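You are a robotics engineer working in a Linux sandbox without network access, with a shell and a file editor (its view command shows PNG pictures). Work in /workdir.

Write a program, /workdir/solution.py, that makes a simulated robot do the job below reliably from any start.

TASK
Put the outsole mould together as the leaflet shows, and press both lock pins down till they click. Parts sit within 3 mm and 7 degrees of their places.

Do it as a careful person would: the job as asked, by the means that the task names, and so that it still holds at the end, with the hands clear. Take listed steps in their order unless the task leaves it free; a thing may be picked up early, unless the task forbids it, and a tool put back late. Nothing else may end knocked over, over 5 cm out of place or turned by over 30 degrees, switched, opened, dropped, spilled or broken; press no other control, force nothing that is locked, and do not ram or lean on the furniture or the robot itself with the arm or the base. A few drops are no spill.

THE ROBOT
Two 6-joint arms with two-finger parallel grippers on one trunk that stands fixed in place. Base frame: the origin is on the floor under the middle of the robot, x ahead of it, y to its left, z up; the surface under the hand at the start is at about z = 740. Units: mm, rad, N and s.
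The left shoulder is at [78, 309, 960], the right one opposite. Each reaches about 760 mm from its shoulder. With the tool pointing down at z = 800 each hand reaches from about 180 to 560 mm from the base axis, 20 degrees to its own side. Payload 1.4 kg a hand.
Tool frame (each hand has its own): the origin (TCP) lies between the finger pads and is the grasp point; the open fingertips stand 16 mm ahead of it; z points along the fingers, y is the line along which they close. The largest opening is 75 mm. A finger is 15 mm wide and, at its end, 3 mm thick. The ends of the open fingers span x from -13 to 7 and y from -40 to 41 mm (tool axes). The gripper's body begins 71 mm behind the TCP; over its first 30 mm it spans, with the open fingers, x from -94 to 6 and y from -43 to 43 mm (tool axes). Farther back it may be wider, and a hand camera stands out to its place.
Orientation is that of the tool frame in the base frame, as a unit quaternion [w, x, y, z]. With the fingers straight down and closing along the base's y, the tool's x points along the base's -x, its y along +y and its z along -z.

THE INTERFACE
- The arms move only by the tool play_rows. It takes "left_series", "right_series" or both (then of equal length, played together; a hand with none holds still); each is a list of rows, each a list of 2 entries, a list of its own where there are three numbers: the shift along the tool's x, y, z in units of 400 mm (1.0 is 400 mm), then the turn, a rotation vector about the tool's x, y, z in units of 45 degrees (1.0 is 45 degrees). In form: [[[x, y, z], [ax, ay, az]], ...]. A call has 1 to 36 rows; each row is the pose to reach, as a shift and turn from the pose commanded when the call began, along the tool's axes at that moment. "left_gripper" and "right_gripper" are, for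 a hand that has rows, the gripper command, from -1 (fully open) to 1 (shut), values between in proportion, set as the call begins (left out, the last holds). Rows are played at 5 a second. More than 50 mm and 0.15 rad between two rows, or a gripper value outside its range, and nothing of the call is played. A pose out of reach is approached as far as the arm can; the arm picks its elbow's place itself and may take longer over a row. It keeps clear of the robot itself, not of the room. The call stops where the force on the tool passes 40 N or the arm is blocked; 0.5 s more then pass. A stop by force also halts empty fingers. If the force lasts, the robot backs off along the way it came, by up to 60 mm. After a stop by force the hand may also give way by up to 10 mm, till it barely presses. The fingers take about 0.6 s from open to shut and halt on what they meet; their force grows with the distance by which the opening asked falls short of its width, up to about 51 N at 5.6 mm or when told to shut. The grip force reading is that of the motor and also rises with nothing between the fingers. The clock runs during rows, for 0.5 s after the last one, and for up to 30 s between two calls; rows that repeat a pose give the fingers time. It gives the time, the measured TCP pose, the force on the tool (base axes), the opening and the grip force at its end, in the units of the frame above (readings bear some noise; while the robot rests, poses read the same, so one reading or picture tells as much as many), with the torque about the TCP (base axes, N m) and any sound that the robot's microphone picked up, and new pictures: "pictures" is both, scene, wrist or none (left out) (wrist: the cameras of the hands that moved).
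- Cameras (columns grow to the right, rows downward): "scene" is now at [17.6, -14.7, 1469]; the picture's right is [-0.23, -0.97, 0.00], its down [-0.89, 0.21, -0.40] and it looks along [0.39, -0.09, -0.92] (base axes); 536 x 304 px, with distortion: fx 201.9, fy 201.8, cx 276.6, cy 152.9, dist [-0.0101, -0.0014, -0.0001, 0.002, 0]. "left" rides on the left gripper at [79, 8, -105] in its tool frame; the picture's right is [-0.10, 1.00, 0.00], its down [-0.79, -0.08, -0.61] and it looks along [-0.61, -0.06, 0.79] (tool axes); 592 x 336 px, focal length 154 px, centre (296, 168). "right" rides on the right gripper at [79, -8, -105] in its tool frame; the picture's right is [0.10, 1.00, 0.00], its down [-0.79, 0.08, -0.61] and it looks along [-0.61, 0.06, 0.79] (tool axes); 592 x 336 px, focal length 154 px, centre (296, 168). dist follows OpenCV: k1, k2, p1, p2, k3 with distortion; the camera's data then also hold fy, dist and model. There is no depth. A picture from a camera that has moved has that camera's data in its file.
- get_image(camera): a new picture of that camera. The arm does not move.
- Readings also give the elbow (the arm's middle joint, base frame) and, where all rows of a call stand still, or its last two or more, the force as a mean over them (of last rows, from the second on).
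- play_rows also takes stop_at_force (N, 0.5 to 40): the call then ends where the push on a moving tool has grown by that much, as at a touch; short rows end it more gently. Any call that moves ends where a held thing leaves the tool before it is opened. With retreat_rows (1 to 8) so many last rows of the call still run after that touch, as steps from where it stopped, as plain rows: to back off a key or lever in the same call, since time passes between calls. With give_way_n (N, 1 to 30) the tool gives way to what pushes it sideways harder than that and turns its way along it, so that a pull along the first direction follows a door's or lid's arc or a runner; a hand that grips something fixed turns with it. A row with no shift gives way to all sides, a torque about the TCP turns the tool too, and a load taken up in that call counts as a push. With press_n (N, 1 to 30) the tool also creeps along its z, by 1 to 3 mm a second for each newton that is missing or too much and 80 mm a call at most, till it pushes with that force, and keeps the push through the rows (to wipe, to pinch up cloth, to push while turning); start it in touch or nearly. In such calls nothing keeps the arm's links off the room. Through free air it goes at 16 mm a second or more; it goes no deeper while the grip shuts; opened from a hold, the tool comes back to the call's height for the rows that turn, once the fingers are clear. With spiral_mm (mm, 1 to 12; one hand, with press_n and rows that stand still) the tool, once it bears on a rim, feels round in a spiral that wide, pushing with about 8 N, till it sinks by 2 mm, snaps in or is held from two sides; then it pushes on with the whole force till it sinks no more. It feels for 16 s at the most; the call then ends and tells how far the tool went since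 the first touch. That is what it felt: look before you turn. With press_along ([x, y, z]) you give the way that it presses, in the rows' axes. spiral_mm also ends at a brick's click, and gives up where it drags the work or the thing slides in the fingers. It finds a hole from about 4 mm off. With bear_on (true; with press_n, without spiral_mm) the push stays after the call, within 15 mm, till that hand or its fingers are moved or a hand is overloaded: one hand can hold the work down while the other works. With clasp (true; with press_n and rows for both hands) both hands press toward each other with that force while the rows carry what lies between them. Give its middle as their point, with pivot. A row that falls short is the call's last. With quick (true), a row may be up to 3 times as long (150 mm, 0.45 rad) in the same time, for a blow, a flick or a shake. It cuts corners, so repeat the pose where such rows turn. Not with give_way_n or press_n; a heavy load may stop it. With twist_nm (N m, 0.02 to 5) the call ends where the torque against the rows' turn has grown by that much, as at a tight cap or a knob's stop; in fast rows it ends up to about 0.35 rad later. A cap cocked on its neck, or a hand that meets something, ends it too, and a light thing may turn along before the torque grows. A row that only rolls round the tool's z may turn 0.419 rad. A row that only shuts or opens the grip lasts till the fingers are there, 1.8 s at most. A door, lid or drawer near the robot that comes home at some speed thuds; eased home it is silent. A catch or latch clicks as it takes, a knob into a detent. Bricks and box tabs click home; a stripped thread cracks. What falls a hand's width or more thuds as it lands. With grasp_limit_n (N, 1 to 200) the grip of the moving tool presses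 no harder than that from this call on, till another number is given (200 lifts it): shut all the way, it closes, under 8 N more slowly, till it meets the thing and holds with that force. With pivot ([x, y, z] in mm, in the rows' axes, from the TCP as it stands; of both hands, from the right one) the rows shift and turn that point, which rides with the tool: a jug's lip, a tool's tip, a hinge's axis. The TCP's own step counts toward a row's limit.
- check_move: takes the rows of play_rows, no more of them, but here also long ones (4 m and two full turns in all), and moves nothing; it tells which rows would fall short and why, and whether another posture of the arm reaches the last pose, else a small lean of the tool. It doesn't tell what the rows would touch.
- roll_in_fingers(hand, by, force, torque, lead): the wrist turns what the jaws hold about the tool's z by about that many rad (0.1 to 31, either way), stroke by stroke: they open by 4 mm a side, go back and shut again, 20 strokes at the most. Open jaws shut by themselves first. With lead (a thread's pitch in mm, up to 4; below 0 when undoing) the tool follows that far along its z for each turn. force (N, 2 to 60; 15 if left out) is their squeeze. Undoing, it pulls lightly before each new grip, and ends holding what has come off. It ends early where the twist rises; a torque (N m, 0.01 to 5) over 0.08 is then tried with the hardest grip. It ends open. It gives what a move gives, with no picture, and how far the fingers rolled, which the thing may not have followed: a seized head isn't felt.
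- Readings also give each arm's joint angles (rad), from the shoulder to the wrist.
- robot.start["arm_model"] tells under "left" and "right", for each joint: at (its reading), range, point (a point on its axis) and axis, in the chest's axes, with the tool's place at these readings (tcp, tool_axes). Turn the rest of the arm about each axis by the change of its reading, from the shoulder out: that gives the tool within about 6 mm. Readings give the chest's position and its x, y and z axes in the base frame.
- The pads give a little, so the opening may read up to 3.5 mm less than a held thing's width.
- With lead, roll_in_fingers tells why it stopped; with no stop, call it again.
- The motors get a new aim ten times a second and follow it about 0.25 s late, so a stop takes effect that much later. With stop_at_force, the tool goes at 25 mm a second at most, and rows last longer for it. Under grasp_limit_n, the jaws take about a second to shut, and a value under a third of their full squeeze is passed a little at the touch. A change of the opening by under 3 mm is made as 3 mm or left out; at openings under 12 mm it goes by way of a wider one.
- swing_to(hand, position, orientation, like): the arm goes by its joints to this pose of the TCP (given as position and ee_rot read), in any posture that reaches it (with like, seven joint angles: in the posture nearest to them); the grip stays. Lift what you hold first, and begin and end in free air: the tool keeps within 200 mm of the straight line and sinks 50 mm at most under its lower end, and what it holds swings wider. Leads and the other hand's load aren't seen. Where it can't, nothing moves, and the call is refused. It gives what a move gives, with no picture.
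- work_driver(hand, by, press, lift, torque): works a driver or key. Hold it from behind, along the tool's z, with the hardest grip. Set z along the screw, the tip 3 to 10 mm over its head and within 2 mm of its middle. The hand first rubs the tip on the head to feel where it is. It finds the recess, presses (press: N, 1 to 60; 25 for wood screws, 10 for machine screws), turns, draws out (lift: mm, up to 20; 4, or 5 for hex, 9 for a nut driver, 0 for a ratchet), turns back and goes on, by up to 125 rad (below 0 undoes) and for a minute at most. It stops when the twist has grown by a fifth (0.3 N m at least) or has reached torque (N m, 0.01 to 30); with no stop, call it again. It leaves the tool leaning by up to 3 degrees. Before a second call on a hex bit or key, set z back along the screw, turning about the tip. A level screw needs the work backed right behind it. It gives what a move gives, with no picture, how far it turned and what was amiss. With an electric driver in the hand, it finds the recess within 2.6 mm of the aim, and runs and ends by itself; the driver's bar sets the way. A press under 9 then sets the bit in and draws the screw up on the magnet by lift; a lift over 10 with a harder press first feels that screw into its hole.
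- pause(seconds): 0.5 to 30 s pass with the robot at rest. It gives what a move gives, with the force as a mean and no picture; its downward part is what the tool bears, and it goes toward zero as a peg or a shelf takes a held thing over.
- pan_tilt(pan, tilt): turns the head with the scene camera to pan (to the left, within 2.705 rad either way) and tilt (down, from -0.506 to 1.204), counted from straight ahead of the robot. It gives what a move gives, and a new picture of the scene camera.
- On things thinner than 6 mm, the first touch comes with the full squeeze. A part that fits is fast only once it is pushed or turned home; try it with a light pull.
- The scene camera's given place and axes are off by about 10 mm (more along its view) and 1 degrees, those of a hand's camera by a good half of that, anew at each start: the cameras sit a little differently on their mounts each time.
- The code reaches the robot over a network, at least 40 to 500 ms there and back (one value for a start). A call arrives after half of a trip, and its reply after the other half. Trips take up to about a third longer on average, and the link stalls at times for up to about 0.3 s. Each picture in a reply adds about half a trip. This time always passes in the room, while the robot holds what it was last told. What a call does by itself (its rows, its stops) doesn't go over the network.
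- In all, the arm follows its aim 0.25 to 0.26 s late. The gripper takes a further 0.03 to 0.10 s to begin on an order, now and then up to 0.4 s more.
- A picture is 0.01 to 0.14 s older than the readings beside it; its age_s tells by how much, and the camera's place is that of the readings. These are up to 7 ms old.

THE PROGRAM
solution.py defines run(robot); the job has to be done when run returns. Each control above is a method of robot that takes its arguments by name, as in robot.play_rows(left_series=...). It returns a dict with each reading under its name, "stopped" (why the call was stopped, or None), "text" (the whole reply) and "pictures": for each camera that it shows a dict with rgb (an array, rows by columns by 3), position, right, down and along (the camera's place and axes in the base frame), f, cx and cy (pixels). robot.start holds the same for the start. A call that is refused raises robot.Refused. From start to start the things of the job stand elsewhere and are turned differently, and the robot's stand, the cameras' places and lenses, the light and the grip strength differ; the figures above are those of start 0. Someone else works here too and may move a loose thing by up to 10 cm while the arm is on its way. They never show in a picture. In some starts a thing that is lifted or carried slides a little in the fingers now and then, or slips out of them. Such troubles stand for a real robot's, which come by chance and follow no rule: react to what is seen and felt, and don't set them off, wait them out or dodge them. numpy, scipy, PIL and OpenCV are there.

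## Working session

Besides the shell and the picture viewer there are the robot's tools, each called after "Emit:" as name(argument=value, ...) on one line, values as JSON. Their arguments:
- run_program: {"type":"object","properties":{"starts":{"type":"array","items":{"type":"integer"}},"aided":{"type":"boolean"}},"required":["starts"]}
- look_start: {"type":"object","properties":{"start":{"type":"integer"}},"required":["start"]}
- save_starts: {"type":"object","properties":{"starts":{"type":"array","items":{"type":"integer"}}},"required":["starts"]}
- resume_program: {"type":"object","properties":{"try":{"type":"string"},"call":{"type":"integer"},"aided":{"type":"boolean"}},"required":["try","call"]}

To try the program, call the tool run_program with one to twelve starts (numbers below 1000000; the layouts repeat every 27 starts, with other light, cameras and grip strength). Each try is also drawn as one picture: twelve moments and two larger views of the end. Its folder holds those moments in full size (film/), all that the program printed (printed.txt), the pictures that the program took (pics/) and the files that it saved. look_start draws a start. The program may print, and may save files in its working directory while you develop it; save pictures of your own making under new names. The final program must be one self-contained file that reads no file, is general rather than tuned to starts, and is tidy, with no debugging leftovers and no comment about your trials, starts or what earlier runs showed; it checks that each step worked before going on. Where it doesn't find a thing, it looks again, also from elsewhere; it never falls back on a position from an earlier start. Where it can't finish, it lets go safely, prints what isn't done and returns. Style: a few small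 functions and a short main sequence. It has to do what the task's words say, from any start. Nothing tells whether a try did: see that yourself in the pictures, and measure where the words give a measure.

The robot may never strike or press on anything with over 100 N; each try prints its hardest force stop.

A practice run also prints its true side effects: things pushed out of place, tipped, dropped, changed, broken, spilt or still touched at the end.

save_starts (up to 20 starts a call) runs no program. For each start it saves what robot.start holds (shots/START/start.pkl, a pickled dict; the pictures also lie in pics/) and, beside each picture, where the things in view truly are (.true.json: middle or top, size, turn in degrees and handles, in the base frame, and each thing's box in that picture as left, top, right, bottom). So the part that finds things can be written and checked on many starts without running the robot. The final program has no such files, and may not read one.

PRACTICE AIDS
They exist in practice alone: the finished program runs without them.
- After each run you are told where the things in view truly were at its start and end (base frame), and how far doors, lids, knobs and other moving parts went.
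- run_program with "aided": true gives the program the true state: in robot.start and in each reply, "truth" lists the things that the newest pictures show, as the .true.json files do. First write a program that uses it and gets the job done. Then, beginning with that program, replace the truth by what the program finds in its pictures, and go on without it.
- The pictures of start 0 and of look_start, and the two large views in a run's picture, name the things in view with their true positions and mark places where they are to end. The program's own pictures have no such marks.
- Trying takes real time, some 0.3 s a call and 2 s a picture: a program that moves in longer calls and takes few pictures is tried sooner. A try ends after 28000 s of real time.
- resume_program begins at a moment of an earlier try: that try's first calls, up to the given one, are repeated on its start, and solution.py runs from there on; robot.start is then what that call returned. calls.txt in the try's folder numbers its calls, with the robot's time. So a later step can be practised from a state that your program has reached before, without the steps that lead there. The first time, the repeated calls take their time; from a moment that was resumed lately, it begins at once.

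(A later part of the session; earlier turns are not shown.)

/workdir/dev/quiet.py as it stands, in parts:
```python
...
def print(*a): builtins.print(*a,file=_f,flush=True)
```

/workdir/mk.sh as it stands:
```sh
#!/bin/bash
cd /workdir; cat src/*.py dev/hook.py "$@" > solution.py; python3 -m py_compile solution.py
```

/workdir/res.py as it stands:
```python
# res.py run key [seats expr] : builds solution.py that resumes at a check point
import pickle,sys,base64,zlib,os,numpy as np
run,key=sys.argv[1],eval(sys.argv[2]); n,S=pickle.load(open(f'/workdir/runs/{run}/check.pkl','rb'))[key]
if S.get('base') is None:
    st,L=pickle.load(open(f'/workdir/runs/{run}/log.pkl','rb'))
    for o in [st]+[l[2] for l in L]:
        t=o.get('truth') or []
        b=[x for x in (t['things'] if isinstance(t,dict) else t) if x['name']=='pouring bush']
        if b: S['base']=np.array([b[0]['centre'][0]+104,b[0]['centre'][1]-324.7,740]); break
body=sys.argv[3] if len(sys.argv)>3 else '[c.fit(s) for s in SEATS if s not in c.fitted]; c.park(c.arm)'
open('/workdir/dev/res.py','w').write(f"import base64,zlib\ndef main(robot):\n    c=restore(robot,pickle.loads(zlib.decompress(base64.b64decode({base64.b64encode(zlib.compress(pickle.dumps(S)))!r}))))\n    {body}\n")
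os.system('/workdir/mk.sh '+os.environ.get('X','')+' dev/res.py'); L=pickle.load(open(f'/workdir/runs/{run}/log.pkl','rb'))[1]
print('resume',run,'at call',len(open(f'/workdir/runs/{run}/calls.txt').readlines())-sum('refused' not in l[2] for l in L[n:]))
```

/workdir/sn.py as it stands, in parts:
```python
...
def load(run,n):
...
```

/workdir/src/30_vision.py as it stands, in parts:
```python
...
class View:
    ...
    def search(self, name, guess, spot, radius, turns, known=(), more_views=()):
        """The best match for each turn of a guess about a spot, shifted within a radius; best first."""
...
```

```bash
cd /workdir; cat > tf.py <<'E'
# tf.py run from to : fine truth of lid, frame, pins, vents
import sys,pickle,numpy as np,re
def th(o):
    t=o.get('truth') or []
    return t['things'] if isinstance(t,dict) else t
def table(run,a,b,pat='lid|frame|lock|vent|guide'):
    st,LOG=pickle.load(open(f'runs/{run}/log.pkl','rb'))
    B=[v[1]['base'] for v in pickle.load(open(f'runs/{run}/check.pkl','rb')).values() if v[1]['base'] is not None]
    B=B[0] if B else None
    for o in [st]+[l[2] for l in LOG]:
        for t in th(o):
            if 'mould base' in t['name']: B=np.array([*t['centre'][:2],740])
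    for i in range(a,min(b,len(LOG))+1):
        n,kw,o=LOG[i-1]; s=''
        for t in th(o):
            if re.search(pat,t['name']):
                p=t['centre']-B
                if abs(p[0])<60 and abs(p[1])<150: s+=f" {t['name'].split()[-1][:3] if 'pin' not in t['name'] else t['name'][0].upper()}({-p[1]:.1f},{p[0]:.1f},{p[2]:.1f})"+(f"y{t['yaw']+90:.1f}" if 'mould' in t['name'] else '')+f"t{t['tilt']}"
        print(i,n[:4],o.get('heard') or '',s)
if __name__=='__main__': table(sys.argv[1],int(sys.argv[2]),int(sys.argv[3]),*sys.argv[4:])
E
python3 - <<'E'
import pickle
st,LOG=pickle.load(open('/workdir/runs/062_start9/log.pkl','rb'))
t=LOG[671][2]['truth']; print(type(t)); 
for x in (t['things'] if isinstance(t,dict) else t): print(x)
E
python3 tf.py 062_start9 671 678; python3 tf.py 062_start11 998 1004
```

```text
<class 'list'>
{'name': 'toe tread plate', 'centre': [546.0, -49.0, 770.0], 'size': [33.0, 58.0, 14.0], 'yaw': -89.0, 'tilt': 0, 'foot_top_z': [763.0, 777.0]}
{'name': 'heel filler', 'centre': [547.0, 64.0, 783.0], 'size': [24.0, 24.0, 10.0], 'yaw': -129.0, 'tilt': 0, 'foot_top_z': [778.0, 788.0]}
{'name': 'mould frame', 'centre': [547.0, 10.0, 779.0], 'size': [264.0, 75.0, 22.0], 'yaw': -90.0, 'tilt': 0, 'foot_top_z': [768.0, 790.0]}
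{'name': 'mould lid', 'centre': [547.0, 9.0, 805.0], 'size': [264.0, 75.0, 30.0], 'yaw': -90.0, 'tilt': 0, 'foot_top_z': [790.0, 820.0]}
{'name': 'guide pin', 'centre': [547.0, 104.0, 780.0], 'size': [10.0, 10.0, 56.0], 'yaw': -124.0, 'tilt': 0, 'foot_top_z': [752.0, 808.0]}
{'name': 'air vent', 'centre': [548.0, -49.0, 800.0], 'size': [13.0, 13.0, 20.0], 'yaw': -120.0, 'tilt': 0, 'foot_top_z': [791.0, 810.0]}
{'name': 'guide pin', 'centre': [547.0, -84.0, 780.0], 'size': [10.0, 10.0, 56.0], 'yaw': -146.0, 'tilt': 1, 'foot_top_z': [752.0, 808.0]}
{'name': 'air vent', 'centre': [548.0, 75.0, 800.0], 'size': [13.0, 13.0, 20.0], 'yaw': -90.0, 'tilt': 0, 'foot_top_z': [791.0, 810.0]}
{'name': 'pouring bush', 'centre': [548.0, 45.0, 803.0], 'size': [24.0, 24.0, 26.0], 'yaw': -151.0, 'tilt': 0, 'foot_top_z': [790.0, 816.0]}
{'name': 'lock pin', 'centre': [547.0, -110.0, 822.0], 'size': [20.0, 20.0, 60.0], 'yaw': -117.0, 'tilt': 1, 'foot_top_z': [791.0, 852.0]}
{'name': 'lock pin', 'centre': [324.0, 310.0, 750.0], 'size': [20.0, 20.0, 60.0], 'yaw': 140.0, 'tilt': 90, 'foot_top_z': [738.0, 762.0]}
{'name': 'mould leaflet', 'centre': [786.0, 87.0, 873.0], 'size': [420.0, 193.0, 265.0], 'yaw': -97.0, 'tilt': 0, 'foot_top_z': [740.0, 1005.0]}
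671 play   fra(0.3,0.0,39.0)y0.0t0 lid(1.3,0.0,65.0)y0.0t0 G(-93.7,0.0,40.0)t0 ven(59.3,1.0,60.0)t0 G(94.3,0.0,40.0)t1 ven(-64.7,1.0,60.0)t0 L(120.3,0.0,82.0)t1
672 play   fra(0.3,0.0,39.0)y0.0t0 lid(1.3,0.0,65.0)y0.0t0 G(-93.7,0.0,40.0)t0 ven(59.3,1.0,60.0)t0 G(94.3,0.0,40.0)t1 ven(-64.7,1.0,60.0)t0 L(120.3,0.0,82.0)t1
673 play thud  fra(0.3,0.0,39.0)y0.0t0 lid(1.3,0.0,65.0)y0.0t0 G(-93.7,0.0,40.0)t1 G(94.3,0.0,40.0)t1 L(120.3,2.0,70.0)t5
674 play   fra(0.3,0.0,39.0)y0.0t0 lid(1.3,0.0,65.0)y0.0t0 G(-93.7,0.0,40.0)t1 G(94.3,0.0,40.0)t1 L(120.3,2.0,70.0)t5
675 swin   fra(0.3,0.0,39.0)y0.0t0 lid(1.3,0.0,65.0)y0.0t0 G(-93.7,0.0,40.0)t1 G(94.3,0.0,40.0)t1 L(120.3,2.0,70.0)t5
676 play   fra(0.3,0.0,39.0)y0.0t0 lid(1.3,0.0,65.0)y0.0t0 G(-93.7,0.0,40.0)t1 G(94.3,0.0,40.0)t1 L(120.3,2.0,70.0)t5
677 play   fra(0.3,0.0,39.0)y0.0t0 lid(1.3,0.0,65.0)y0.0t0 G(-93.7,0.0,40.0)t1 G(94.3,0.0,40.0)t1 L(120.3,2.0,70.0)t5
678 play   fra(0.3,0.0,39.0)y0.0t0 lid(1.3,0.0,65.0)y0.0t0 G(-93.7,0.0,40.0)t1 G(94.3,0.0,40.0)t1 L(120.3,2.0,70.0)t5
998 play   fra(0.3,-1.0,39.0)y0.0t0 lid(0.3,-1.0,65.0)y0.0t0 G(-93.7,-1.0,40.0)t2 ven(59.3,-1.0,60.0)t0 G(94.3,0.0,40.0)t0 ven(-65.7,-2.0,60.0)t0 L(-117.7,-1.0,78.0)t1 L(119.3,-2.0,73.0)t4
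999 play   fra(0.3,-1.0,39.0)y0.0t0 lid(0.3,-1.0,65.0)y0.0t0 G(-93.7,-1.0,40.0)t2 ven(59.3,-1.0,60.0)t0 G(94.3,0.0,40.0)t0 ven(-65.7,-2.0,60.0)t0 L(-117.7,-1.0,78.0)t1 L(119.3,-2.0,73.0)t4
1000 play   fra(0.3,-1.0,39.0)y0.0t0 lid(0.3,-1.0,65.0)y0.0t0 G(-93.7,0.0,40.0)t1 ven(59.3,-1.0,60.0)t0 G(94.3,0.0,40.0)t1 L(-117.7,-2.0,73.0)t5 L(119.3,-2.0,73.0)t4
1001 play   fra(0.3,-1.0,39.0)y0.0t0 lid(0.3,-1.0,65.0)y0.0t0 G(-93.7,0.0,40.0)t1 ven(59.3,-1.0,60.0)t0 G(94.3,0.0,40.0)t1 L(-117.7,-2.0,73.0)t5 L(119.3,-2.0,73.0)t4
1002 swin   fra(0.3,-1.0,39.0)y0.0t0 lid(0.3,-1.0,65.0)y0.0t0 G(-93.7,0.0,40.0)t1 ven(59.3,-1.0,60.0)t0 G(94.3,0.0,40.0)t1 L(-117.7,-2.0,73.0)t5 L(119.3,-2.0,73.0)t4
1003 play   fra(0.3,-1.0,39.0)y0.0t0 lid(0.3,-1.0,65.0)y0.0t0 G(-93.7,0.0,40.0)t1 ven(59.3,-1.0,60.0)t0 G(94.3,0.0,40.0)t1 L(-117.7,-2.0,73.0)t5 L(119.3,-2.0,73.0)t4
1004 play   fra(0.3,-1.0,39.0)y0.0t0 lid(0.3,-1.0,65.0)y0.0t0 G(-93.7,0.0,40.0)t1 ven(59.3,-1.0,60.0)t0 G(94.3,0.0,40.0)t1 L(-117.7,-2.0,73.0)t5 L(119.3,-2.0,73.0)t4
```

```bash
cd /workdir; cat launch.py; python3 launch.py 30 2>&1 | cut -c1-260 | tail -70
```

```text
import sys,pickle,numpy as np,re,glob,os
def th(o):
    t=o.get('truth') or []
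    return t['things'] if isinstance(t,dict) else t
for d in sorted(glob.glob('runs/*/log.pkl')):
    run=d.split('/')[1]
    if int(run[:3])<int(sys.argv[1]): continue
    if not os.path.exists(f'runs/{run}/check.pkl'): continue
    C=pickle.load(open(f'runs/{run}/check.pkl','rb'))
    Bs=[v[1].get('base') for v in C.values() if v[1].get('base') is not None]
    if not Bs: continue
    B=Bs[-1]
    st,LOG=pickle.load(open(d,'rb'))
    state={}; pins={}; lastlid=None; out=[]; hist=[]
    for i,(n,kw,o) in enumerate(LOG,1):
        T=[(t['name'],np.array([-(t['centre']-B)[1],(t['centre']-B)[0],(t['centre']-B)[2]]),t.get('tilt',0),t.get('yaw',0)) for t in th(o) if 'centre' in t]
        lid=[p for nm,p,tl,y in T if nm=='mould lid']
        if not lid or abs(lid[0][2]-65)>2: continue
        lp=[(np.round(p-(0,0,30)),tl) for nm,p,tl,y in T if nm=='lock pin' and abs(abs(p[0])-120)<8 and abs(p[1])<10]
        for hole in (58,-66.8,-36.5):
            v=[(p,tl) for nm,p,tl,y in T if nm==('air vent' if hole!=-36.5 else 'pouring bush') and np.linalg.norm(p[:2]-(hole,0))<(45) and p[2]<110]
            v=sorted(v,key=lambda x:np.linalg.norm(x[0][:2]-(hole,0)))
            seated=bool(v) and np.linalg.norm(v[0][0][:2]-(hole,0))<4 and v[0][0][2]<(61.5 if hole!=-36.5 else 64.5) and v[0][1]<8
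            if seated: state[hole]=state.get(hole,0)+1
            else:
                if state.get(hole,0)>8 and (v or 'pictures' not in kw): 
                    out.append(f'  LAUNCH {hole} @{i} {n} -> {v and (np.round(v[0][0]),v[0][1])} pins {hist[-1][1]} -> {lp} lid {np.round(hist[-1][0])}->{np.round(lid[0])}')
                    state[hole]=0
        for p,tl in lp:
            k=np.sign(p[0])
            if p[2]<43 and k not in pins and any(state.get(h,0)>8 for h in (58,-66.8)): pins[k]=i; out.append(f'  pin {k} taken @{i} seen {[h for h in state if state[h]>8]}')
        hist.append((lid[0],lp))
    if out: print(run); print('\n'.join(out))
    del st,LOG
  LAUNCH 58 @39 play_rows -> [] pins [] -> [] lid [-1. -2. 65.]->[-1. -2. 65.]
  LAUNCH 58 @70 play_rows -> [] pins [] -> [] lid [-1. -2. 65.]->[-1. -2. 65.]
  LAUNCH -66.8 @97 play_rows -> [] pins [] -> [] lid [-1. -2. 65.]->[-1. -2. 65.]
  LAUNCH -66.8 @109 play_rows -> [] pins [(array([116.,  -1.,  91.]), 1)] -> [(array([119.,  -2.,  73.]), 1)] lid [-1. -2. 65.]->[-1. -2. 65.]
  pin 1.0 taken @133 seen [58, -36.5]
  pin -1.0 taken @184 seen [58, -66.8, -36.5]
  LAUNCH -66.8 @201 play_rows -> [] pins [(array([119.,  -1.,  41.]), 2)] -> [(array([119.,  -1.,  41.]), 2)] lid [ 0.  0. 65.]->[ 0.  0. 65.]
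044_start1
  pin 1.0 taken @623 seen [58, -66.8, -36.5]
  LAUNCH 58 @754 play_rows -> [] pins [(array([-116.,    6.,   46.]), 11), (array([119.,   0.,  35.]), 0)] -> [(array([-118.,    4.,   43.]), 9), (array([120.,   0.,  35.]), 1)] lid [ 1.  1. 66.]->[ 1.  1. 65.]
  LAUNCH -66.8 @754 play_rows -> [] pins [(array([-116.,    6.,   46.]), 11), (array([119.,   0.,  35.]), 0)] -> [(array([-118.,    4.,   43.]), 9), (array([120.,   0.,  35.]), 1)] lid [ 1.  1. 66.]->[ 1.  1. 65.]
044_start5
  LAUNCH 58 @464 play_rows -> [] pins [] -> [] lid [ 0.  0. 65.]->[ 0.  0. 65.]
  LAUNCH 58 @489 play_rows -> [] pins [] -> [] lid [-1. -1. 65.]->[-1. -1. 65.]
  LAUNCH 58 @516 play_rows -> [] pins [] -> [] lid [ 0. -2. 65.]->[ 0. -2. 65.]
  LAUNCH -66.8 @543 play_rows -> [] pins [] -> [] lid [ 0. -2. 65.]->[ 0. -2. 65.]
  LAUNCH 58 @635 play_rows -> [] pins [(array([118.,   4.,  49.]), 6)] -> [(array([117.,   3.,  42.]), 6)] lid [ 1.  0. 65.]->[ 0. -1. 65.]
  pin 1.0 taken @635 seen [-66.8, -36.5]
  pin -1.0 taken @695 seen [-66.8, -36.5]
044_start6
  LAUNCH -66.8 @760 play_rows -> [] pins [] -> [] lid [-1. -2. 65.]->[-1. -2. 65.]
  pin 1.0 taken @832 seen [58, -36.5]
  pin -1.0 taken @928 seen [58, -66.8, -36.5]
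045_start5
  pin 1.0 taken @65 seen [58, -66.8, -36.5]
050_start2
  LAUNCH 58 @601 play_rows -> [] pins [] -> [] lid [-1. -3. 65.]->[ 2. -1. 65.]
  LAUNCH -66.8 @650 play_rows -> [] pins [(array([122.,  -1.,  86.]), 1)] -> [(array([122.,  -1.,  67.]), 0)] lid [ 2. -1. 65.]->[ 2. -1. 65.]
  pin 1.0 taken @809 seen [-66.8, -36.5]
  pin -1.0 taken @945 seen [-66.8, -36.5]
  LAUNCH -66.8 @1084 play_rows -> [] pins [(array([118.,  -2.,  36.]), 4), (array([-121.,   -2.,   41.]), 6)] -> [(array([118.,  -2.,  36.]), 4), (array([-121.,   -2.,   41.]), 6)] lid [-1. -2. 65.]->[-1. -2. 65.]
  LAUNCH -66.8 @1130 play_rows -> [] pins [(array([118.,  -2.,  36.]), 4), (array([-121.,   -2.,   41.]), 6)] -> [(array([118.,  -2.,  36.]), 4), (array([-121.,   -2.,   41.]), 6)] lid [-1. -2. 65.]->[-1. -2. 65.]
  LAUNCH -66.8 @1175 play_rows -> [] pins [(array([118.,  -2.,  36.]), 4), (array([-121.,   -2.,   41.]), 6)] -> [(array([118.,  -2.,  36.]), 4), (array([-121.,   -2.,   41.]), 6)] lid [-1. -2. 65.]->[-1. -2. 65.]
  LAUNCH -66.8 @1263 play_rows -> [] pins [(array([118.,  -2.,  36.]), 4), (array([-121.,   -2.,   41.]), 6)] -> [(array([118.,  -2.,  36.]), 4), (array([-121.,   -2.,   41.]), 6)] lid [-1. -2. 65.]->[-1. -2. 65.]
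  LAUNCH -66.8 @1289 play_rows -> [] pins [(array([118.,  -2.,  36.]), 4), (array([-121.,   -2.,   41.]), 6)] -> [(array([118.,  -2.,  36.]), 4), (array([-121.,   -2.,   41.]), 6)] lid [-1. -2. 65.]->[-1. -2. 65.]
  LAUNCH -66.8 @1340 play_rows -> [] pins [(array([118.,  -2.,  36.]), 4), (array([-121.,   -2.,   41.]), 6)] -> [(array([118.,  -2.,  36.]), 4), (array([-121.,   -2.,   41.]), 6)] lid [-1. -2. 65.]->[-1. -2. 65.]
050_start4
  LAUNCH 58 @651 play_rows -> (array([29., -5., 68.]), 180) pins [] -> [] lid [-1. -1. 65.]->[-2. -1. 65.]
  LAUNCH -66.8 @651 play_rows -> [] pins [] -> [] lid [-1. -1. 65.]->[-2. -1. 65.]
057_start2
  LAUNCH -66.8 @239 play_rows -> [] pins [(array([119.,  -2.,  84.]), 2)] -> [(array([122.,   0.,  65.]), 2)] lid [-1.  0. 65.]->[-1.  0. 65.]
  pin 1.0 taken @298 seen [-36.5, 58]
  pin -1.0 taken @369 seen [-36.5, 58, -66.8]
058_start2
  LAUNCH 58 @29 play_rows -> (array([32.,  5., 65.]), 90) pins [(array([119.,   0.,  47.]), 1)] -> [(array([119.,   0.,  44.]), 1)] lid [-1.  0. 65.]->[ 0. -1. 65.]
062_start11
  LAUNCH -66.8 @909 play_rows -> [] pins [] -> [] lid [ 1. -2. 65.]->[ 1. -2. 65.]
  LAUNCH -66.8 @1000 play_rows -> [] pins [(array([-118.,   -1.,   48.]), 1), (array([119.,  -2.,  43.]), 4)] -> [(array([-118.,   -2.,   43.]), 5), (array([119.,  -2.,  43.]), 4)] lid [ 0. -1. 65.]->[ 0. -1. 65.]
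  LAUNCH 58 @1168 play_rows -> [] pins [(array([-118.,   -2.,   43.]), 5), (array([119.,  -2.,  43.]), 4)] -> [(array([-118.,   -2.,   43.]), 5), (array([119.,  -2.,  43.]), 4)] lid [ 0. -1. 65.]->[ 0. -1. 65.]
  LAUNCH 58 @1313 play_rows -> [] pins [(array([-118.,   -2.,   43.]), 5), (array([119.,  -2.,  43.]), 4)] -> [(array([-118.,   -2.,   43.]), 5), (array([119.,  -2.,  43.]), 4)] lid [ 0. -1. 65.]->[ 0. -1. 65.]
  LAUNCH 58 @1363 play_rows -> [] pins [(array([-118.,   -2.,   43.]), 5), (array([119.,  -2.,  43.]), 4)] -> [(array([-118.,   -2.,   43.]), 5), (array([119.,  -2.,  43.]), 4)] lid [ 0. -1. 65.]->[ 0. -1. 65.]
  LAUNCH 58 @1518 play_rows -> [] pins [(array([-118.,   -2.,   43.]), 5), (array([119.,  -2.,  43.]), 4)] -> [(array([-118.,   -2.,   43.]), 5), (array([119.,  -2.,  43.]), 4)] lid [ 0. -1. 65.]->[ 0. -1. 65.]
  LAUNCH 58 @1542 pause -> [] pins [(array([-118.,   -2.,   43.]), 5), (array([119.,  -2.,  43.]), 4)] -> [(array([-118.,   -2.,   43.]), 5), (array([119.,  -2.,  43.]), 4)] lid [ 0. -1. 65.]->[ 0. -1. 65.]
  LAUNCH 58 @1579 play_rows -> [] pins [(array([-118.,   -2.,   43.]), 5), (array([119.,  -2.,  43.]), 4)] -> [(array([-118.,   -2.,   43.]), 5), (array([119.,  -2.,  43.]), 4)] lid [ 0. -1. 65.]->[ 0. -1. 65.]
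  LAUNCH 58 @1627 play_rows -> [] pins [(array([-118.,   -2.,   43.]), 5), (array([119.,  -2.,  43.]), 4)] -> [(array([-118.,   -2.,   43.]), 5), (array([119.,  -2.,  43.]), 4)] lid [ 0. -1. 65.]->[ 0. -1. 65.]
  LAUNCH 58 @1655 play_rows -> [] pins [(array([-118.,   -2.,   43.]), 5), (array([119.,  -2.,  43.]), 4)] -> [(array([-118.,   -2.,   43.]), 5), (array([119.,  -2.,  43.]), 4)] lid [ 0. -1. 65.]->[ 0. -1. 65.]
  LAUNCH 58 @1684 play_rows -> [] pins [(array([-118.,   -2.,   43.]), 5), (array([119.,  -2.,  43.]), 4)] -> [(array([-118.,   -2.,   43.]), 5), (array([119.,  -2.,  43.]), 4)] lid [ 0. -1. 65.]->[ 0. -1. 65.]
  LAUNCH 58 @1724 play_rows -> [] pins [(array([-118.,   -2.,   43.]), 5), (array([119.,  -2.,  43.]), 4)] -> [(array([-118.,   -2.,   43.]), 5), (array([119.,  -2.,  43.]), 4)] lid [ 0. -1. 65.]->[ 0. -1. 65.]
  LAUNCH 58 @1896 play_rows -> [] pins [(array([-118.,   -2.,   43.]), 5), (array([119.,  -2.,  43.]), 4)] -> [(array([-118.,   -2.,   43.]), 5), (array([119.,  -2.,  43.]), 4)] lid [ 0. -1. 65.]->[ 0. -1. 65.]
  LAUNCH 58 @1936 play_rows -> [] pins [(array([-118.,   -2.,   43.]), 5), (array([119.,  -2.,  43.]), 4)] -> [(array([-118.,   -2.,   43.]), 5), (array([119.,  -2.,  43.]), 4)] lid [ 0. -1. 65.]->[ 0. -1. 65.]
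  LAUNCH 58 @1954 play_rows -> [] pins [(array([-118.,   -2.,   43.]), 5), (array([119.,  -2.,  43.]), 4)] -> [(array([-118.,   -2.,   43.]), 5), (array([119.,  -2.,  43.]), 4)] lid [ 0. -1. 65.]->[ 0. -1. 65.]
062_start13
  LAUNCH 58 @1155 play_rows -> [] pins [] -> [] lid [ 1. -1. 65.]->[ 1. -1. 65.]
  LAUNCH -66.8 @1155 play_rows -> [] pins [] -> [] lid [ 1. -1. 65.]->[ 1. -1. 65.]
  pin 1.0 taken @1294 seen [-36.5, 58, -66.8]
  pin -1.0 taken @1311 seen [-36.5, 58, -66.8]
062_start9
  LAUNCH -66.8 @617 play_rows -> [] pins [] -> [] lid [ 1.  0. 65.]->[ 1.  0. 65.]
  LAUNCH 58 @673 play_rows -> [] pins [(array([120.,   0.,  52.]), 1)] -> [(array([120.,   2.,  40.]), 5)] lid [ 1.  0. 65.]->[ 1.  0. 65.]
  LAUNCH -66.8 @673 play_rows -> [] pins [(array([120.,   0.,  52.]), 1)] -> [(array([120.,   2.,  40.]), 5)] lid [ 1.  0. 65.]->[ 1.  0. 65.]
```

```bash
cd /workdir; cat > dims.py <<'E'
import sys,pickle,numpy as np,re,glob,os
def th(o):
    t=o.get('truth') or []
    return t['things'] if isinstance(t,dict) else t
for d in sorted(glob.glob('runs/0[4-9]*/log.pkl')):
    if os.path.getsize(d)<5e7: continue
    st,LOG=pickle.load(open(d,'rb'))
    G=[];L=[];V=[];S={}
    for n,kw,o in LOG:
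        T=th(o)
        for t in T: S[t['name']]=t['size']
        g=[t['centre'] for t in T if t['name']=='guide pin' and abs(t['centre'][2]-780)<1.5 and t['tilt']<1]
        if len(g)==2 and abs(g[0][1]-g[1][1])>150: G.append(abs(g[0][1]-g[1][1]))
        g=[t['centre'] for t in T if t['name']=='lock pin' and abs(t['centre'][2]-786)<1.5 and t['tilt']<2]
        if len(g)==2: L.append(abs(g[0][1]-g[1][1]))
        g=[t['centre'] for t in T if t['name']=='air vent' and abs(t['centre'][2]-800)<1.5 and t['tilt']<2]
        if len(g)==2: V.append(abs(g[0][1]-g[1][1]))
    print(d[5:-8],[round(float(np.mean(x)),1) if x else None for x in (G,L,V)],[[int(v) for v in S.get(k,[])] for k in ('mould frame','lock pin','air vent','guide pin','heel tread plate')])
    del st,LOG
E
python3 dims.py
```

```text
Traceback (most recent call last):
  File "/workdir/dims.py", line 11, in <module>
    for t in T: S[t['name']]=t['size']
                             ~^^^^^^^^
KeyError: 'size'
```

```bash
cd /workdir; sed -i "s/S\[t\['name'\]\]=t\['size'\]/S[t['name']]=t.get('size',[])/" dims.py; python3 dims.py
```

```text
044_start1 [188.0, None, 124.0] [[264, 75, 22], [20, 20, 60], [13, 13, 20], [10, 10, 56], [45, 44, 24]]
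044_start3 [None, None, None] [[264, 75, 22], [20, 20, 60], [13, 13, 20], [10, 10, 56], [45, 44, 24]]
044_start5 [188.0, None, 124.9] [[264, 75, 22], [20, 20, 60], [13, 13, 20], [10, 10, 56], [45, 44, 24]]
044_start6 [188.0, 238.0, 124.4] [[264, 75, 22], [20, 20, 60], [13, 13, 20], [10, 10, 56], [45, 44, 24]]
050_start0 [188.0, None, None] [[264, 75, 22], [20, 20, 60], [13, 13, 20], [10, 10, 56], [45, 44, 24]]
050_start2 [188.0, None, 124.0] [[264, 75, 22], [20, 20, 60], [13, 13, 20], [10, 10, 56], [45, 44, 24]]
050_start4 [188.0, None, 123.0] [[264, 75, 22], [20, 20, 60], [13, 13, 20], [10, 10, 56], [45, 44, 24]]
050_start7 [188.0, None, None] [[264, 75, 22], [20, 20, 60], [13, 13, 20], [10, 10, 56], [45, 44, 24]]
055_start0 [188.0, None, 124.0] [[264, 75, 22], [20, 20, 60], [13, 13, 20], [10, 10, 56], [45, 44, 24]]
057_start2 [188.0, None, 123.6] [[264, 75, 22], [20, 20, 60], [13, 13, 20], [10, 10, 56], [45, 44, 24]]
059_start2 [None, None, 124.0] [[264, 75, 22], [20, 20, 60], [13, 13, 20], [10, 10, 56], []]Traceback (most recent call last):
  File "/workdir/dims.py", line 7, in <module>
    st,LOG=pickle.load(open(d,'rb'))
           ~~~~~~~~~~~^^^^^^^^^^^^^^
EOFError: Ran out of input
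```

```bash
cd /workdir; cat dev/x_take.py; cat res2.py; ls dev | head -80; grep -h "take\|drop" runs/059_start2/out.txt runs/060_start2/out.txt | head -40 | cut -c1-250
```

```text
def tr():
    t=TAP[0].last.get('truth') or []; B=base_centre(); out=''
    for x in (t['things'] if isinstance(t,dict) else t):
        n=NAMES.get(x['name'])
        if n in('vent','lock pin','lid','frame','bush','guide pin'):
            p=rot_z(90*DEG)@(x['centre']-B)
            if p[2]>30 or n=='vent': out+=f"{n[:2]}({p[0]:.0f},{p[1]:.0f},{p[2]-30*(n=='lock pin'):.0f})t{x['tilt']}"+(f"y{x['yaw']:.0f} " if n in('vent','bush') else ' ')
    return out
FREE=0
def main(robot):
    c=restore(robot,STATE); a=c.arm; s=SEATS[13]; t=a.load; R=rot_z(45*DEG); rng=np.random.default_rng(1)
    def st(d,tip): return pose((LOCK_X+d[0],d[1],tip),R)
    c.loosen(); c.travel(a,st((0,0),80)@inverse(t.pose)); c.watch(a); c.check_load(a)
    c.steer(a,lambda:pose((*c.place_of(s)[:2,3],63),R)); c.set_down(a,pose((*c.place_of(s)[:2,3],51),R),3)
    for k in range(16):
        d=rng.uniform(-1.2,1.2,2)
        c.loosen(); c.steer(a,lambda:st(d,49)); c.look(a.other); dbg('@@ before',k,np.round(d,1),tr())
        if FREE:
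            p=t.pose.copy(); w=a.width; c.hand_over(t,None); a.grip(w+8); dbg('@@ after ',k,tr())
            z=[ (x['centre']-base_centre())[2]-30 for x in (lambda t:t['things'] if isinstance(t,dict) else t)(TAP[0].last['truth']) if x['name']=='lock pin']
            t.pose=st((0,0),max(z)); c.doubt(t,AT_RELEASE/2); c.look(a.other)
            a.glide(t.pose@inverse(p)); a.glide(t.pose@inverse(p)); a.squeeze(); c.hand_over(t,a); c.doubt(t,AT_GRIP*2); c.check_load(a)
        else:
            c.set_down(a,st(d,41),4); dbg('@@ after ',k,tr())
        a.creep(st((0,0),52)@inverse(t.pose),8,(9,9,1.5)); dbg('@@ lifted',k,tr())
# res2.py run key exp.py : builds solution.py with STATE of a check point and an experiment file defining main
import pickle,sys,base64,zlib,os,numpy as np
run,key=sys.argv[1],eval(sys.argv[2]); n,S=pickle.load(open(f'/workdir/runs/{run}/check.pkl','rb'))[key]
st,L=pickle.load(open(f'/workdir/runs/{run}/log.pkl','rb'))
if S.get('base') is None:
    for o in [st]+[l[2] for l in L]:
        t=o.get('truth') or []
        b=[x for x in (t['things'] if isinstance(t,dict) else t) if x['name']=='pouring bush']
        if b: S['base']=np.array([b[0]['centre'][0]+104,b[0]['centre'][1]-324.7,740]); break
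open('/workdir/dev/res.py','w').write(f"import base64,zlib\nSTATE=pickle.loads(zlib.decompress(base64.b64decode({base64.b64encode(zlib.compress(pickle.dumps(S)))!r})))\n")
os.system('/workdir/mk.sh dev/res.py '+' '.join(sys.argv[3:]))
print('resume',run,'at call',len(open(f'/workdir/runs/{run}/calls.txt').readlines())-sum('refused' not in l[2] for l in L[n:]))
base0.py
base1.py
e1.py
e10.py
e11.py
e12.py
e13.py
e14.py
e2.py
e3.py
e4.py
e5.py
e6.py
e7.py
e8.py
e9.py
full.py
hook.py
quiet.py
res.py
x1.py
x2.py
x3.py
x_take.py
```

```bash
cd /workdir; for r in 058_start2 059_start2 060_start2; do echo $r; grep -h "@@" runs/$r/out.txt | cut -c1-230 | head -46; done
```

```text
058_start2
059_start2
[40] @@ before 0 [0. 1.1] fr(-1,0,39)t0 li(0,-0,65)t0 ve(58,1,60)t0y-150 gu(94,-0,40)t2 bu(-36,0,63)t0y-75 lo(119,1,50)t1 
[41] @@ after 0 fr(-1,0,39)t0 li(0,-0,65)t0 ve(58,1,60)t0y-150 gu(94,-0,40)t1 bu(-36,0,63)t0y-75 lo(117,1,43)t4 
[51] @@ lifted 0 fr(-1,0,39)t0 li(0,-0,65)t0 ve(58,-0,60)t0y-150 gu(94,-0,40)t0 bu(-36,0,63)t0y-75 lo(119,-0,52)t2 
[58] @@ before 1 [-0.9 1.1] fr(-1,0,39)t0 li(0,-0,65)t0 ve(58,1,60)t0y-150 gu(94,-0,40)t1 bu(-36,0,63)t0y-75 lo(119,1,48)t3 
[59] @@ after 1 fr(0,-0,39)t0 li(0,-0,65)t0 ve(58,1,60)t0y-150 gu(94,-0,40)t1 bu(-36,0,63)t0y-75 lo(119,1,43)t2 
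[70] @@ lifted 1 fr(0,-0,39)t0 li(0,-0,65)t0 ve(58,1,60)t0y-150 gu(94,-0,40)t1 bu(-36,0,63)t0y-75 lo(119,1,52)t1 
[75] @@ before 2 [-0.5 -0.2] fr(0,-0,39)t0 li(0,-0,65)t0 ve(58,1,60)t0y-150 gu(94,-0,40)t1 bu(-36,0,63)t0y-75 lo(119,-0,51)t1 
[76] @@ after 2 fr(0,-0,39)t0 li(0,-0,65)t0 ve(58,1,60)t0y-150 gu(94,-0,40)t1 bu(-36,0,63)t0y-75 lo(119,-0,43)t1 
[86] @@ lifted 2 fr(0,-0,39)t0 li(0,-0,65)t0 ve(58,-0,60)t0y-150 gu(94,-0,40)t0 bu(-36,0,63)t0y-75 lo(120,-0,51)t2 
[99] @@ before 3 [0.8 -0.2] fr(0,-0,39)t0 li(0,-0,65)t0 ve(58,-0,60)t0y-150 gu(94,-0,40)t0 bu(-36,0,63)t0y-75 lo(120,-0,50)t1 
[100] @@ after 3 fr(0,-0,39)t0 li(0,-0,65)t0 ve(58,-0,60)t0y-150 gu(94,-0,40)t0 bu(-36,0,63)t0y-75 lo(119,1,43)t1 
[110] @@ lifted 3 fr(0,-0,39)t0 li(0,-0,65)t0 ve(58,-0,60)t0y-150 gu(94,-0,40)t0 bu(-36,0,63)t0y-75 lo(120,1,54)t1 
[116] @@ before 4 [0.1 -1.1] fr(0,-0,39)t0 li(0,-0,65)t0 ve(58,-0,60)t0y-150 gu(94,-0,40)t0 bu(-36,0,63)t0y-76 lo(119,-0,50)t1 
[117] @@ after 4 fr(0,-0,39)t0 li(0,-0,65)t0 ve(58,-0,60)t0y-150 gu(94,-0,40)t0 bu(-36,0,63)t0y-76 lo(119,-0,43)t1 
[128] @@ lifted 4 fr(0,-0,39)t0 li(0,-0,65)t0 ve(58,-0,60)t0y-150 gu(94,-0,40)t0 bu(-36,0,63)t0y-76 lo(120,-0,52)t1 
[135] @@ before 5 [0.6 0.1] fr(0,-0,39)t0 li(0,-0,65)t0 ve(58,-0,60)t0y-150 gu(94,-0,40)t0 bu(-36,0,63)t0y-75 lo(120,1,49)t1 
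[136] @@ after 5 fr(0,-0,39)t0 li(0,-0,65)t0 ve(58,-0,60)t0y-150 gu(94,-0,40)t0 bu(-36,0,63)t0y-75 lo(119,1,43)t2 
[147] @@ lifted 5 fr(0,-0,39)t0 li(0,-0,65)t0 ve(58,-0,60)t0y-150 gu(94,-0,40)t0 bu(-36,0,63)t0y-76 lo(120,-0,52)t1 
[154] @@ before 6 [-0.4 0.7] fr(0,-0,39)t0 li(1,-0,65)t0 ve(59,1,60)t0y-150 gu(94,-0,40)t0 bu(-35,0,63)t0y-75 lo(120,1,50)t1 
[155] @@ after 6 fr(0,-0,39)t0 li(1,-0,65)t0 ve(59,1,60)t0y-150 gu(94,-0,40)t0 bu(-35,0,63)t0y-75 lo(120,1,43)t2 
[165] @@ lifted 6 fr(0,-0,39)t0 li(1,-0,65)t0 ve(59,1,60)t0y-150 gu(94,-0,40)t0 bu(-35,0,63)t0y-75 lo(120,1,54)t1 
[172] @@ before 7 [-0.5 -0.1] fr(0,-0,39)t0 li(1,-0,65)t0 ve(59,1,60)t0y-150 gu(94,-0,40)t0 bu(-35,0,63)t0y-75 lo(121,-0,50)t1 
[173] @@ after 7 fr(0,-0,39)t0 li(1,-0,65)t0 ve(59,1,60)t0y-150 gu(94,-0,40)t0 bu(-35,0,63)t0y-75 lo(120,1,43)t2 
[184] @@ lifted 7 fr(0,-0,39)t0 li(1,-0,65)t0 ve(59,-0,60)t0y-150 gu(94,-0,40)t0 bu(-35,0,63)t0y-76 lo(121,-0,52)t1 
[190] @@ before 8 [-0.9 -0.2] fr(0,-0,39)t0 li(1,-0,65)t0 ve(59,-0,60)t0y-150 gu(94,-0,40)t0 bu(-35,0,63)t0y-76 lo(119,-1,49)t2 
[191] @@ after 8 fr(0,-0,39)t0 li(1,-0,65)t0 ve(59,-0,60)t0y-150 gu(94,-0,40)t0 bu(-35,0,63)t0y-76 lo(120,-0,43)t1 
[202] @@ lifted 8 fr(0,-0,39)t0 li(0,-0,65)t0 ve(58,-0,60)t0y-150 gu(94,-0,40)t0 bu(-36,0,63)t0y-76 lo(119,-0,53)t1 
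[207] @@ before 9 [-0.7 -0.6] fr(0,-0,39)t0 li(0,-0,65)t0 ve(58,-0,60)t0y-150 gu(94,-0,40)t0 bu(-36,0,63)t0y-76 lo(119,-0,50)t1 
[208] @@ after 9 fr(0,-0,39)t0 li(0,-0,65)t0 ve(58,-0,60)t0y-150 gu(94,-0,40)t0 bu(-36,0,63)t0y-76 lo(119,-0,43)t1 
[220] @@ lifted 9 fr(0,-0,39)t0 li(0,-0,65)t0 ve(58,-0,60)t0y-150 gu(94,-0,40)t0 bu(-36,0,63)t0y-76 lo(120,-0,52)t2 
[225] @@ before 10 [0.6 -0.5] fr(0,-0,39)t0 li(0,-0,65)t0 ve(58,-0,60)t0y-150 gu(94,-0,40)t0 bu(-36,0,63)t0y-76 lo(120,-0,51)t1 
[226] @@ after 10 fr(0,-0,39)t0 li(0,-0,65)t0 ve(58,-0,60)t0y-150 gu(94,-0,40)t0 bu(-36,0,63)t0y-76 lo(120,-0,43)t1 
[237] @@ lifted 10 fr(0,-0,39)t0 li(0,-0,65)t0 ve(58,-0,60)t0y-150 gu(94,-0,40)t0 bu(-35,0,63)t0y-76 lo(120,1,53)t1 
[244] @@ before 11 [-0. 1.2] fr(0,-0,39)t0 li(1,-0,65)t0 ve(59,1,60)t0y-150 gu(94,-0,40)t0 bu(-35,0,63)t0y-75 lo(120,1,49)t1 
[245] @@ after 11 fr(0,-0,39)t0 li(1,-0,65)t0 ve(59,1,60)t0y-150 gu(94,-0,40)t0 bu(-35,0,63)t0y-75 lo(120,1,43)t3 
[256] @@ lifted 11 fr(0,-0,39)t0 li(1,-0,65)t0 ve(59,-0,60)t0y-150 gu(94,-0,40)t0 bu(-35,0,63)t0y-76 lo(120,-0,53)t1 
[266] @@ before 12 [1.1 0.5] fr(0,-0,39)t0 li(1,-0,65)t0 ve(59,-0,60)t0y-150 gu(94,-0,40)t0 bu(-35,0,63)t0y-75 lo(120,1,49)t1 
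[267] @@ after 12 fr(0,-0,39)t0 li(1,-0,65)t0 ve(59,-0,60)t0y-150 gu(94,-0,40)t0 bu(-35,0,63)t0y-75 lo(120,-0,43)t2 
[282] @@ lifted 12 fr(0,-0,39)t0 li(1,-0,65)t0 ve(59,1,60)t0y-150 gu(94,-0,40)t0 bu(-35,0,63)t0y-75 lo(120,1,55)t1 
[287] @@ before 13 [0.1 -0.5] fr(0,-0,39)t0 li(1,-0,65)t0 ve(59,1,60)t0y-150 gu(94,-0,40)t0 bu(-35,0,63)t0y-75 lo(120,1,54)t2 
[288] @@ after 13 fr(0,-0,39)t0 li(1,-0,65)t0 ve(59,1,60)t0y-150 gu(94,-0,40)t0 bu(-35,0,63)t0y-75 lo(120,-0,43)t2 
[298] @@ lifted 13 fr(0,-0,39)t0 li(1,-0,65)t0 ve(59,-0,60)t0y-150 gu(94,-0,40)t0 bu(-35,0,63)t0y-75 lo(121,-1,52)t2 
060_start2
[36] @@ before 0 [0. 1.1] fr(0,-0,39)t0 li(0,1,65)t0 ve(58,1,60)t0y-150 gu(94,-0,40)t1 bu(-36,1,63)t0y-75 lo(120,1,53)t1 
[41] @@ after 0 fr(0,-0,39)t0 li(0,-0,65)t0 ve(58,1,60)t0y-150 gu(94,-0,40)t0 bu(-36,0,63)t0y-75 lo(120,-0,43)t2 
[44] @@ lifted 0 fr(0,-0,39)t0 li(0,-0,65)t0 ve(58,1,60)t0y-150 gu(94,-0,40)t0 bu(-36,0,63)t0y-75 lo(120,-0,55)t1 
[49] @@ before 1 [-0.9 1.1] fr(0,-0,39)t0 li(1,-0,65)t0 ve(58,1,60)t0y-150 gu(94,-0,40)t0 bu(-35,0,63)t0y-75 lo(121,-0,52)t2 
[61] @@ after 1 fr(0,-0,39)t0 li(0,-0,65)t0 ve(58,1,60)t0y-150 gu(94,-0,40)t0 bu(-36,0,63)t0y-76 lo(119,-0,42)t1 
[64] @@ lifted 1 fr(0,-0,39)t0 li(0,-0,65)t0 ve(58,1,60)t0y-150 gu(94,-0,40)t0 bu(-36,1,63)t0y-75 lo(120,1,54)t1 
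[69] @@ before 2 [-0.5 -0.2] fr(0,-0,39)t0 li(0,1,65)t0 ve(58,1,60)t0y-150 gu(94,-0,40)t0 bu(-36,1,63)t0y-75 lo(120,1,53)t1 
[74] @@ after 2 fr(0,-0,39)t0 li(0,-0,65)t0 ve(58,1,60)t0y-150 gu(94,-0,40)t0 bu(-36,1,63)t0y-75 lo(120,-0,43)t1 
[76] @@ lifted 2 fr(0,-0,39)t0 li(0,-0,65)t0 ve(58,1,60)t0y-150 gu(94,-0,40)t0 bu(-36,0,63)t0y-76 lo(119,-0,52)t1 
[83] @@ before 3 [0.8 -0.2] fr(0,-0,39)t0 li(0,-0,65)t0 ve(58,1,60)t0y-150 gu(94,-0,40)t0 bu(-36,0,63)t0y-75 lo(120,-0,48)t2 
[87] @@ after 3 fr(0,-0,39)t0 li(0,-0,65)t0 ve(58,1,60)t0y-150 gu(94,-0,40)t0 bu(-36,0,63)t0y-76 lo(120,-0,42)t1 
[89] @@ lifted 3 fr(0,-0,39)t0 li(0,-0,65)t0 ve(58,-0,60)t0y-150 gu(94,-0,40)t0 bu(-36,0,63)t0y-76 lo(119,-1,52)t2 
[94] @@ before 4 [0.1 -1.1] fr(0,-0,39)t0 li(0,-0,65)t0 ve(58,-0,60)t0y-150 gu(94,-0,40)t0 bu(-36,0,63)t0y-76 lo(120,-0,51)t1 
[99] @@ after 4 fr(0,-0,39)t0 li(0,-0,65)t0 ve(58,-0,60)t0y-150 gu(94,-0,40)t0 bu(-36,0,63)t0y-76 lo(120,-0,43)t1 
[102] @@ lifted 4 fr(0,-0,39)t0 li(0,-0,65)t0 ve(58,-0,60)t0y-150 gu(94,-0,40)t0 bu(-36,0,63)t0y-76 lo(120,-0,52)t1 
[109] @@ before 5 [0.6 0.1] fr(0,-0,39)t0 li(0,-0,65)t0 ve(58,-0,60)t0y-150 gu(94,-0,40)t0 bu(-36,0,63)t0y-76 lo(120,1,50)t1 
[122] @@ after 5 fr(0,-0,39)t0 li(1,1,65)t0 ve(59,1,60)t0y-150 gu(94,-0,40)t1 bu(-35,1,63)t0y-75 lo(120,1,42)t1 
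[124] @@ lifted 5 fr(0,-0,39)t0 li(1,-0,65)t0 ve(59,-0,60)t0y-150 gu(94,-0,40)t0 bu(-35,1,63)t0y-76 lo(119,-0,53)t1 
[129] @@ before 6 [-0.4 0.7] fr(0,-0,39)t0 li(1,-0,65)t0 ve(59,1,60)t0y-150 gu(94,-0,40)t0 bu(-35,1,63)t0y-76 lo(120,1,50)t2 
[140] @@ after 6 fr(0,-0,39)t0 li(1,-0,65)t0 ve(59,1,60)t0y-150 gu(94,-0,40)t0 bu(-35,1,63)t0y-75 lo(120,1,42)t2 
[142] @@ lifted 6 fr(0,-0,39)t0 li(1,1,65)t0 ve(59,1,60)t0y-150 gu(94,1,40)t1 bu(-35,1,63)t0y-75 lo(119,1,53)t1 
[147] @@ before 7 [-0.5 -0.1] fr(0,-0,39)t0 li(1,1,65)t0 ve(58,1,60)t0y-150 gu(94,-0,40)t0 bu(-35,1,63)t0y-75 lo(119,1,50)t1 
[152] @@ after 7 fr(0,-0,39)t0 li(0,-0,65)t0 ve(58,1,60)t0y-150 gu(94,-0,40)t0 bu(-35,1,63)t0y-75 lo(120,1,43)t1 
[154] @@ lifted 7 fr(0,-0,39)t0 li(0,-0,65)t0 ve(58,1,60)t0y-150 gu(94,-0,40)t0 bu(-35,1,63)t0y-76 lo(119,-0,52)t1 
[159] @@ before 8 [-0.9 -0.2] fr(0,-0,39)t0 li(1,-0,65)t0 ve(58,1,60)t0y-150 gu(94,-0,40)t0 bu(-35,1,63)t0y-76 lo(119,-0,52)t1 
[164] @@ after 8 fr(0,-0,39)t0 li(1,1,65)t0 ve(58,1,60)t0y-150 gu(94,-0,40)t0 bu(-35,1,63)t0y-75 lo(119,-0,43)t1 
[166] @@ lifted 8 fr(0,-0,39)t0 li(0,-0,65)t0 ve(58,-0,60)t0y-150 gu(94,-0,40)t0 bu(-36,1,63)t0y-76 lo(119,-0,53)t1 
[172] @@ before 9 [-0.7 -0.6] fr(0,-0,39)t0 li(0,-0,65)t0 ve(58,1,60)t0y-150 gu(94,-0,40)t0 bu(-36,1,63)t0y-76 lo(119,-0,51)t1 
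[177] @@ after 9 fr(0,-0,39)t0 li(0,-0,65)t0 ve(58,1,60)t0y-150 gu(94,-0,40)t0 bu(-36,1,63)t0y-76 lo(119,-0,42)t0 
[179] @@ lifted 9 fr(0,-0,39)t0 li(0,-0,65)t0 ve(58,-0,60)t0y-150 gu(94,-0,40)t0 bu(-36,1,63)t0y-76 lo(119,-0,54)t0 
[184] @@ before 10 [0.6 -0.5] fr(0,-0,39)t0 li(0,-0,65)t0 ve(58,-0,60)t0y-150 gu(94,-0,40)t0 bu(-36,1,63)t0y-76 lo(120,-0,51)t0 
[190] @@ after 10 fr(0,-0,39)t0 li(0,-0,65)t0 ve(58,-0,60)t0y-150 gu(94,-0,40)t0 bu(-36,1,63)t0y-76 lo(119,-0,43)t1 
[193] @@ lifted 10 fr(0,-0,39)t0 li(0,-0,65)t0 ve(58,-0,60)t0y-150 gu(94,-0,40)t0 bu(-36,1,63)t0y-76 lo(120,-0,54)t1 
[200] @@ before 11 [-0. 1.2] fr(0,-0,39)t0 li(1,1,65)t0 ve(59,1,60)t0y-150 gu(94,-0,40)t0 bu(-35,1,63)t0y-75 lo(120,1,50)t1 
[204] @@ after 11 fr(0,-0,39)t0 li(1,1,65)t0 ve(59,1,60)t0y-150 gu(94,-0,40)t1 bu(-35,1,63)t0y-75 lo(120,1,42)t2 
[206] @@ lifted 11 fr(0,-0,39)t0 li(0,-0,65)t0 ve(58,1,60)t0y-150 gu(94,-0,40)t0 bu(-35,1,63)t0y-76 lo(120,1,54)t1 
[223] @@ before 12 [1.1 0.5] fr(0,-0,39)t0 li(1,-0,65)t0 ve(59,1,60)t0y-150 gu(94,-0,40)t0 bu(-35,1,63)t0y-75 lo(121,1,49)t2 
[236] @@ after 12 fr(0,-0,39)t0 li(1,-0,65)t0 ve(59,1,60)t0y-150 gu(95,-0,40)t1 bu(-35,1,63)t0y-75 lo(121,2,48)t1 
[238] @@ lifted 12 fr(0,-0,39)t0 li(1,-0,65)t0 ve(59,1,60)t0y-150 gu(94,-0,40)t1 bu(-35,1,63)t0y-76 lo(120,-0,52)t2 
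[244] @@ before 13 [0.1 -0.5] fr(0,-0,39)t0 li(1,-0,65)t0 ve(59,1,60)t0y-150 gu(94,-0,40)t1 bu(-35,1,63)t0y-75 lo(120,1,52)t1 
[250] @@ after 13 fr(0,-0,39)t0 li(1,-0,65)t0 ve(22,76,7)t90y45 gu(94,-0,40)t0 bu(-35,1,63)t0y-76 lo(119,-0,43)t1 
[252] @@ lifted 13 fr(0,-0,39)t0 li(1,-0,65)t0 ve(22,76,7)t90y45 gu(94,-0,40)t0 bu(-35,1,63)t0y-76 lo(119,-1,52)t1 
[259] @@ before 14 [-0.8 1.1] fr(0,-0,39)t0 li(1,-0,65)t0 gu(94,-0,40)t0 ve(-54,-107,7)t90y-96 bu(-35,1,63)t0y-76 lo(119,1,49)t1 
[263] @@ after 14 fr(0,-0,39)t0 li(1,-0,65)t0 gu(94,-0,40)t0 ve(-54,-107,7)t90y-96 bu(-35,1,63)t0y-76 lo(119,1,43)t1 
[265] @@ lifted 14 fr(0,-0,39)t0 li(0,1,65)t0 gu(94,-0,40)t0 ve(-54,-107,7)t90y-96 bu(-35,1,63)t0y-76 lo(119,1,54)t1 
[272] @@ before 15 [0. -0.9] fr(0,-0,39)t0 li(0,-0,65)t0 gu(94,-0,40)t0 ve(-54,-107,7)t90y-96 bu(-35,1,63)t0y-76 lo(119,-0,50)t1 
```

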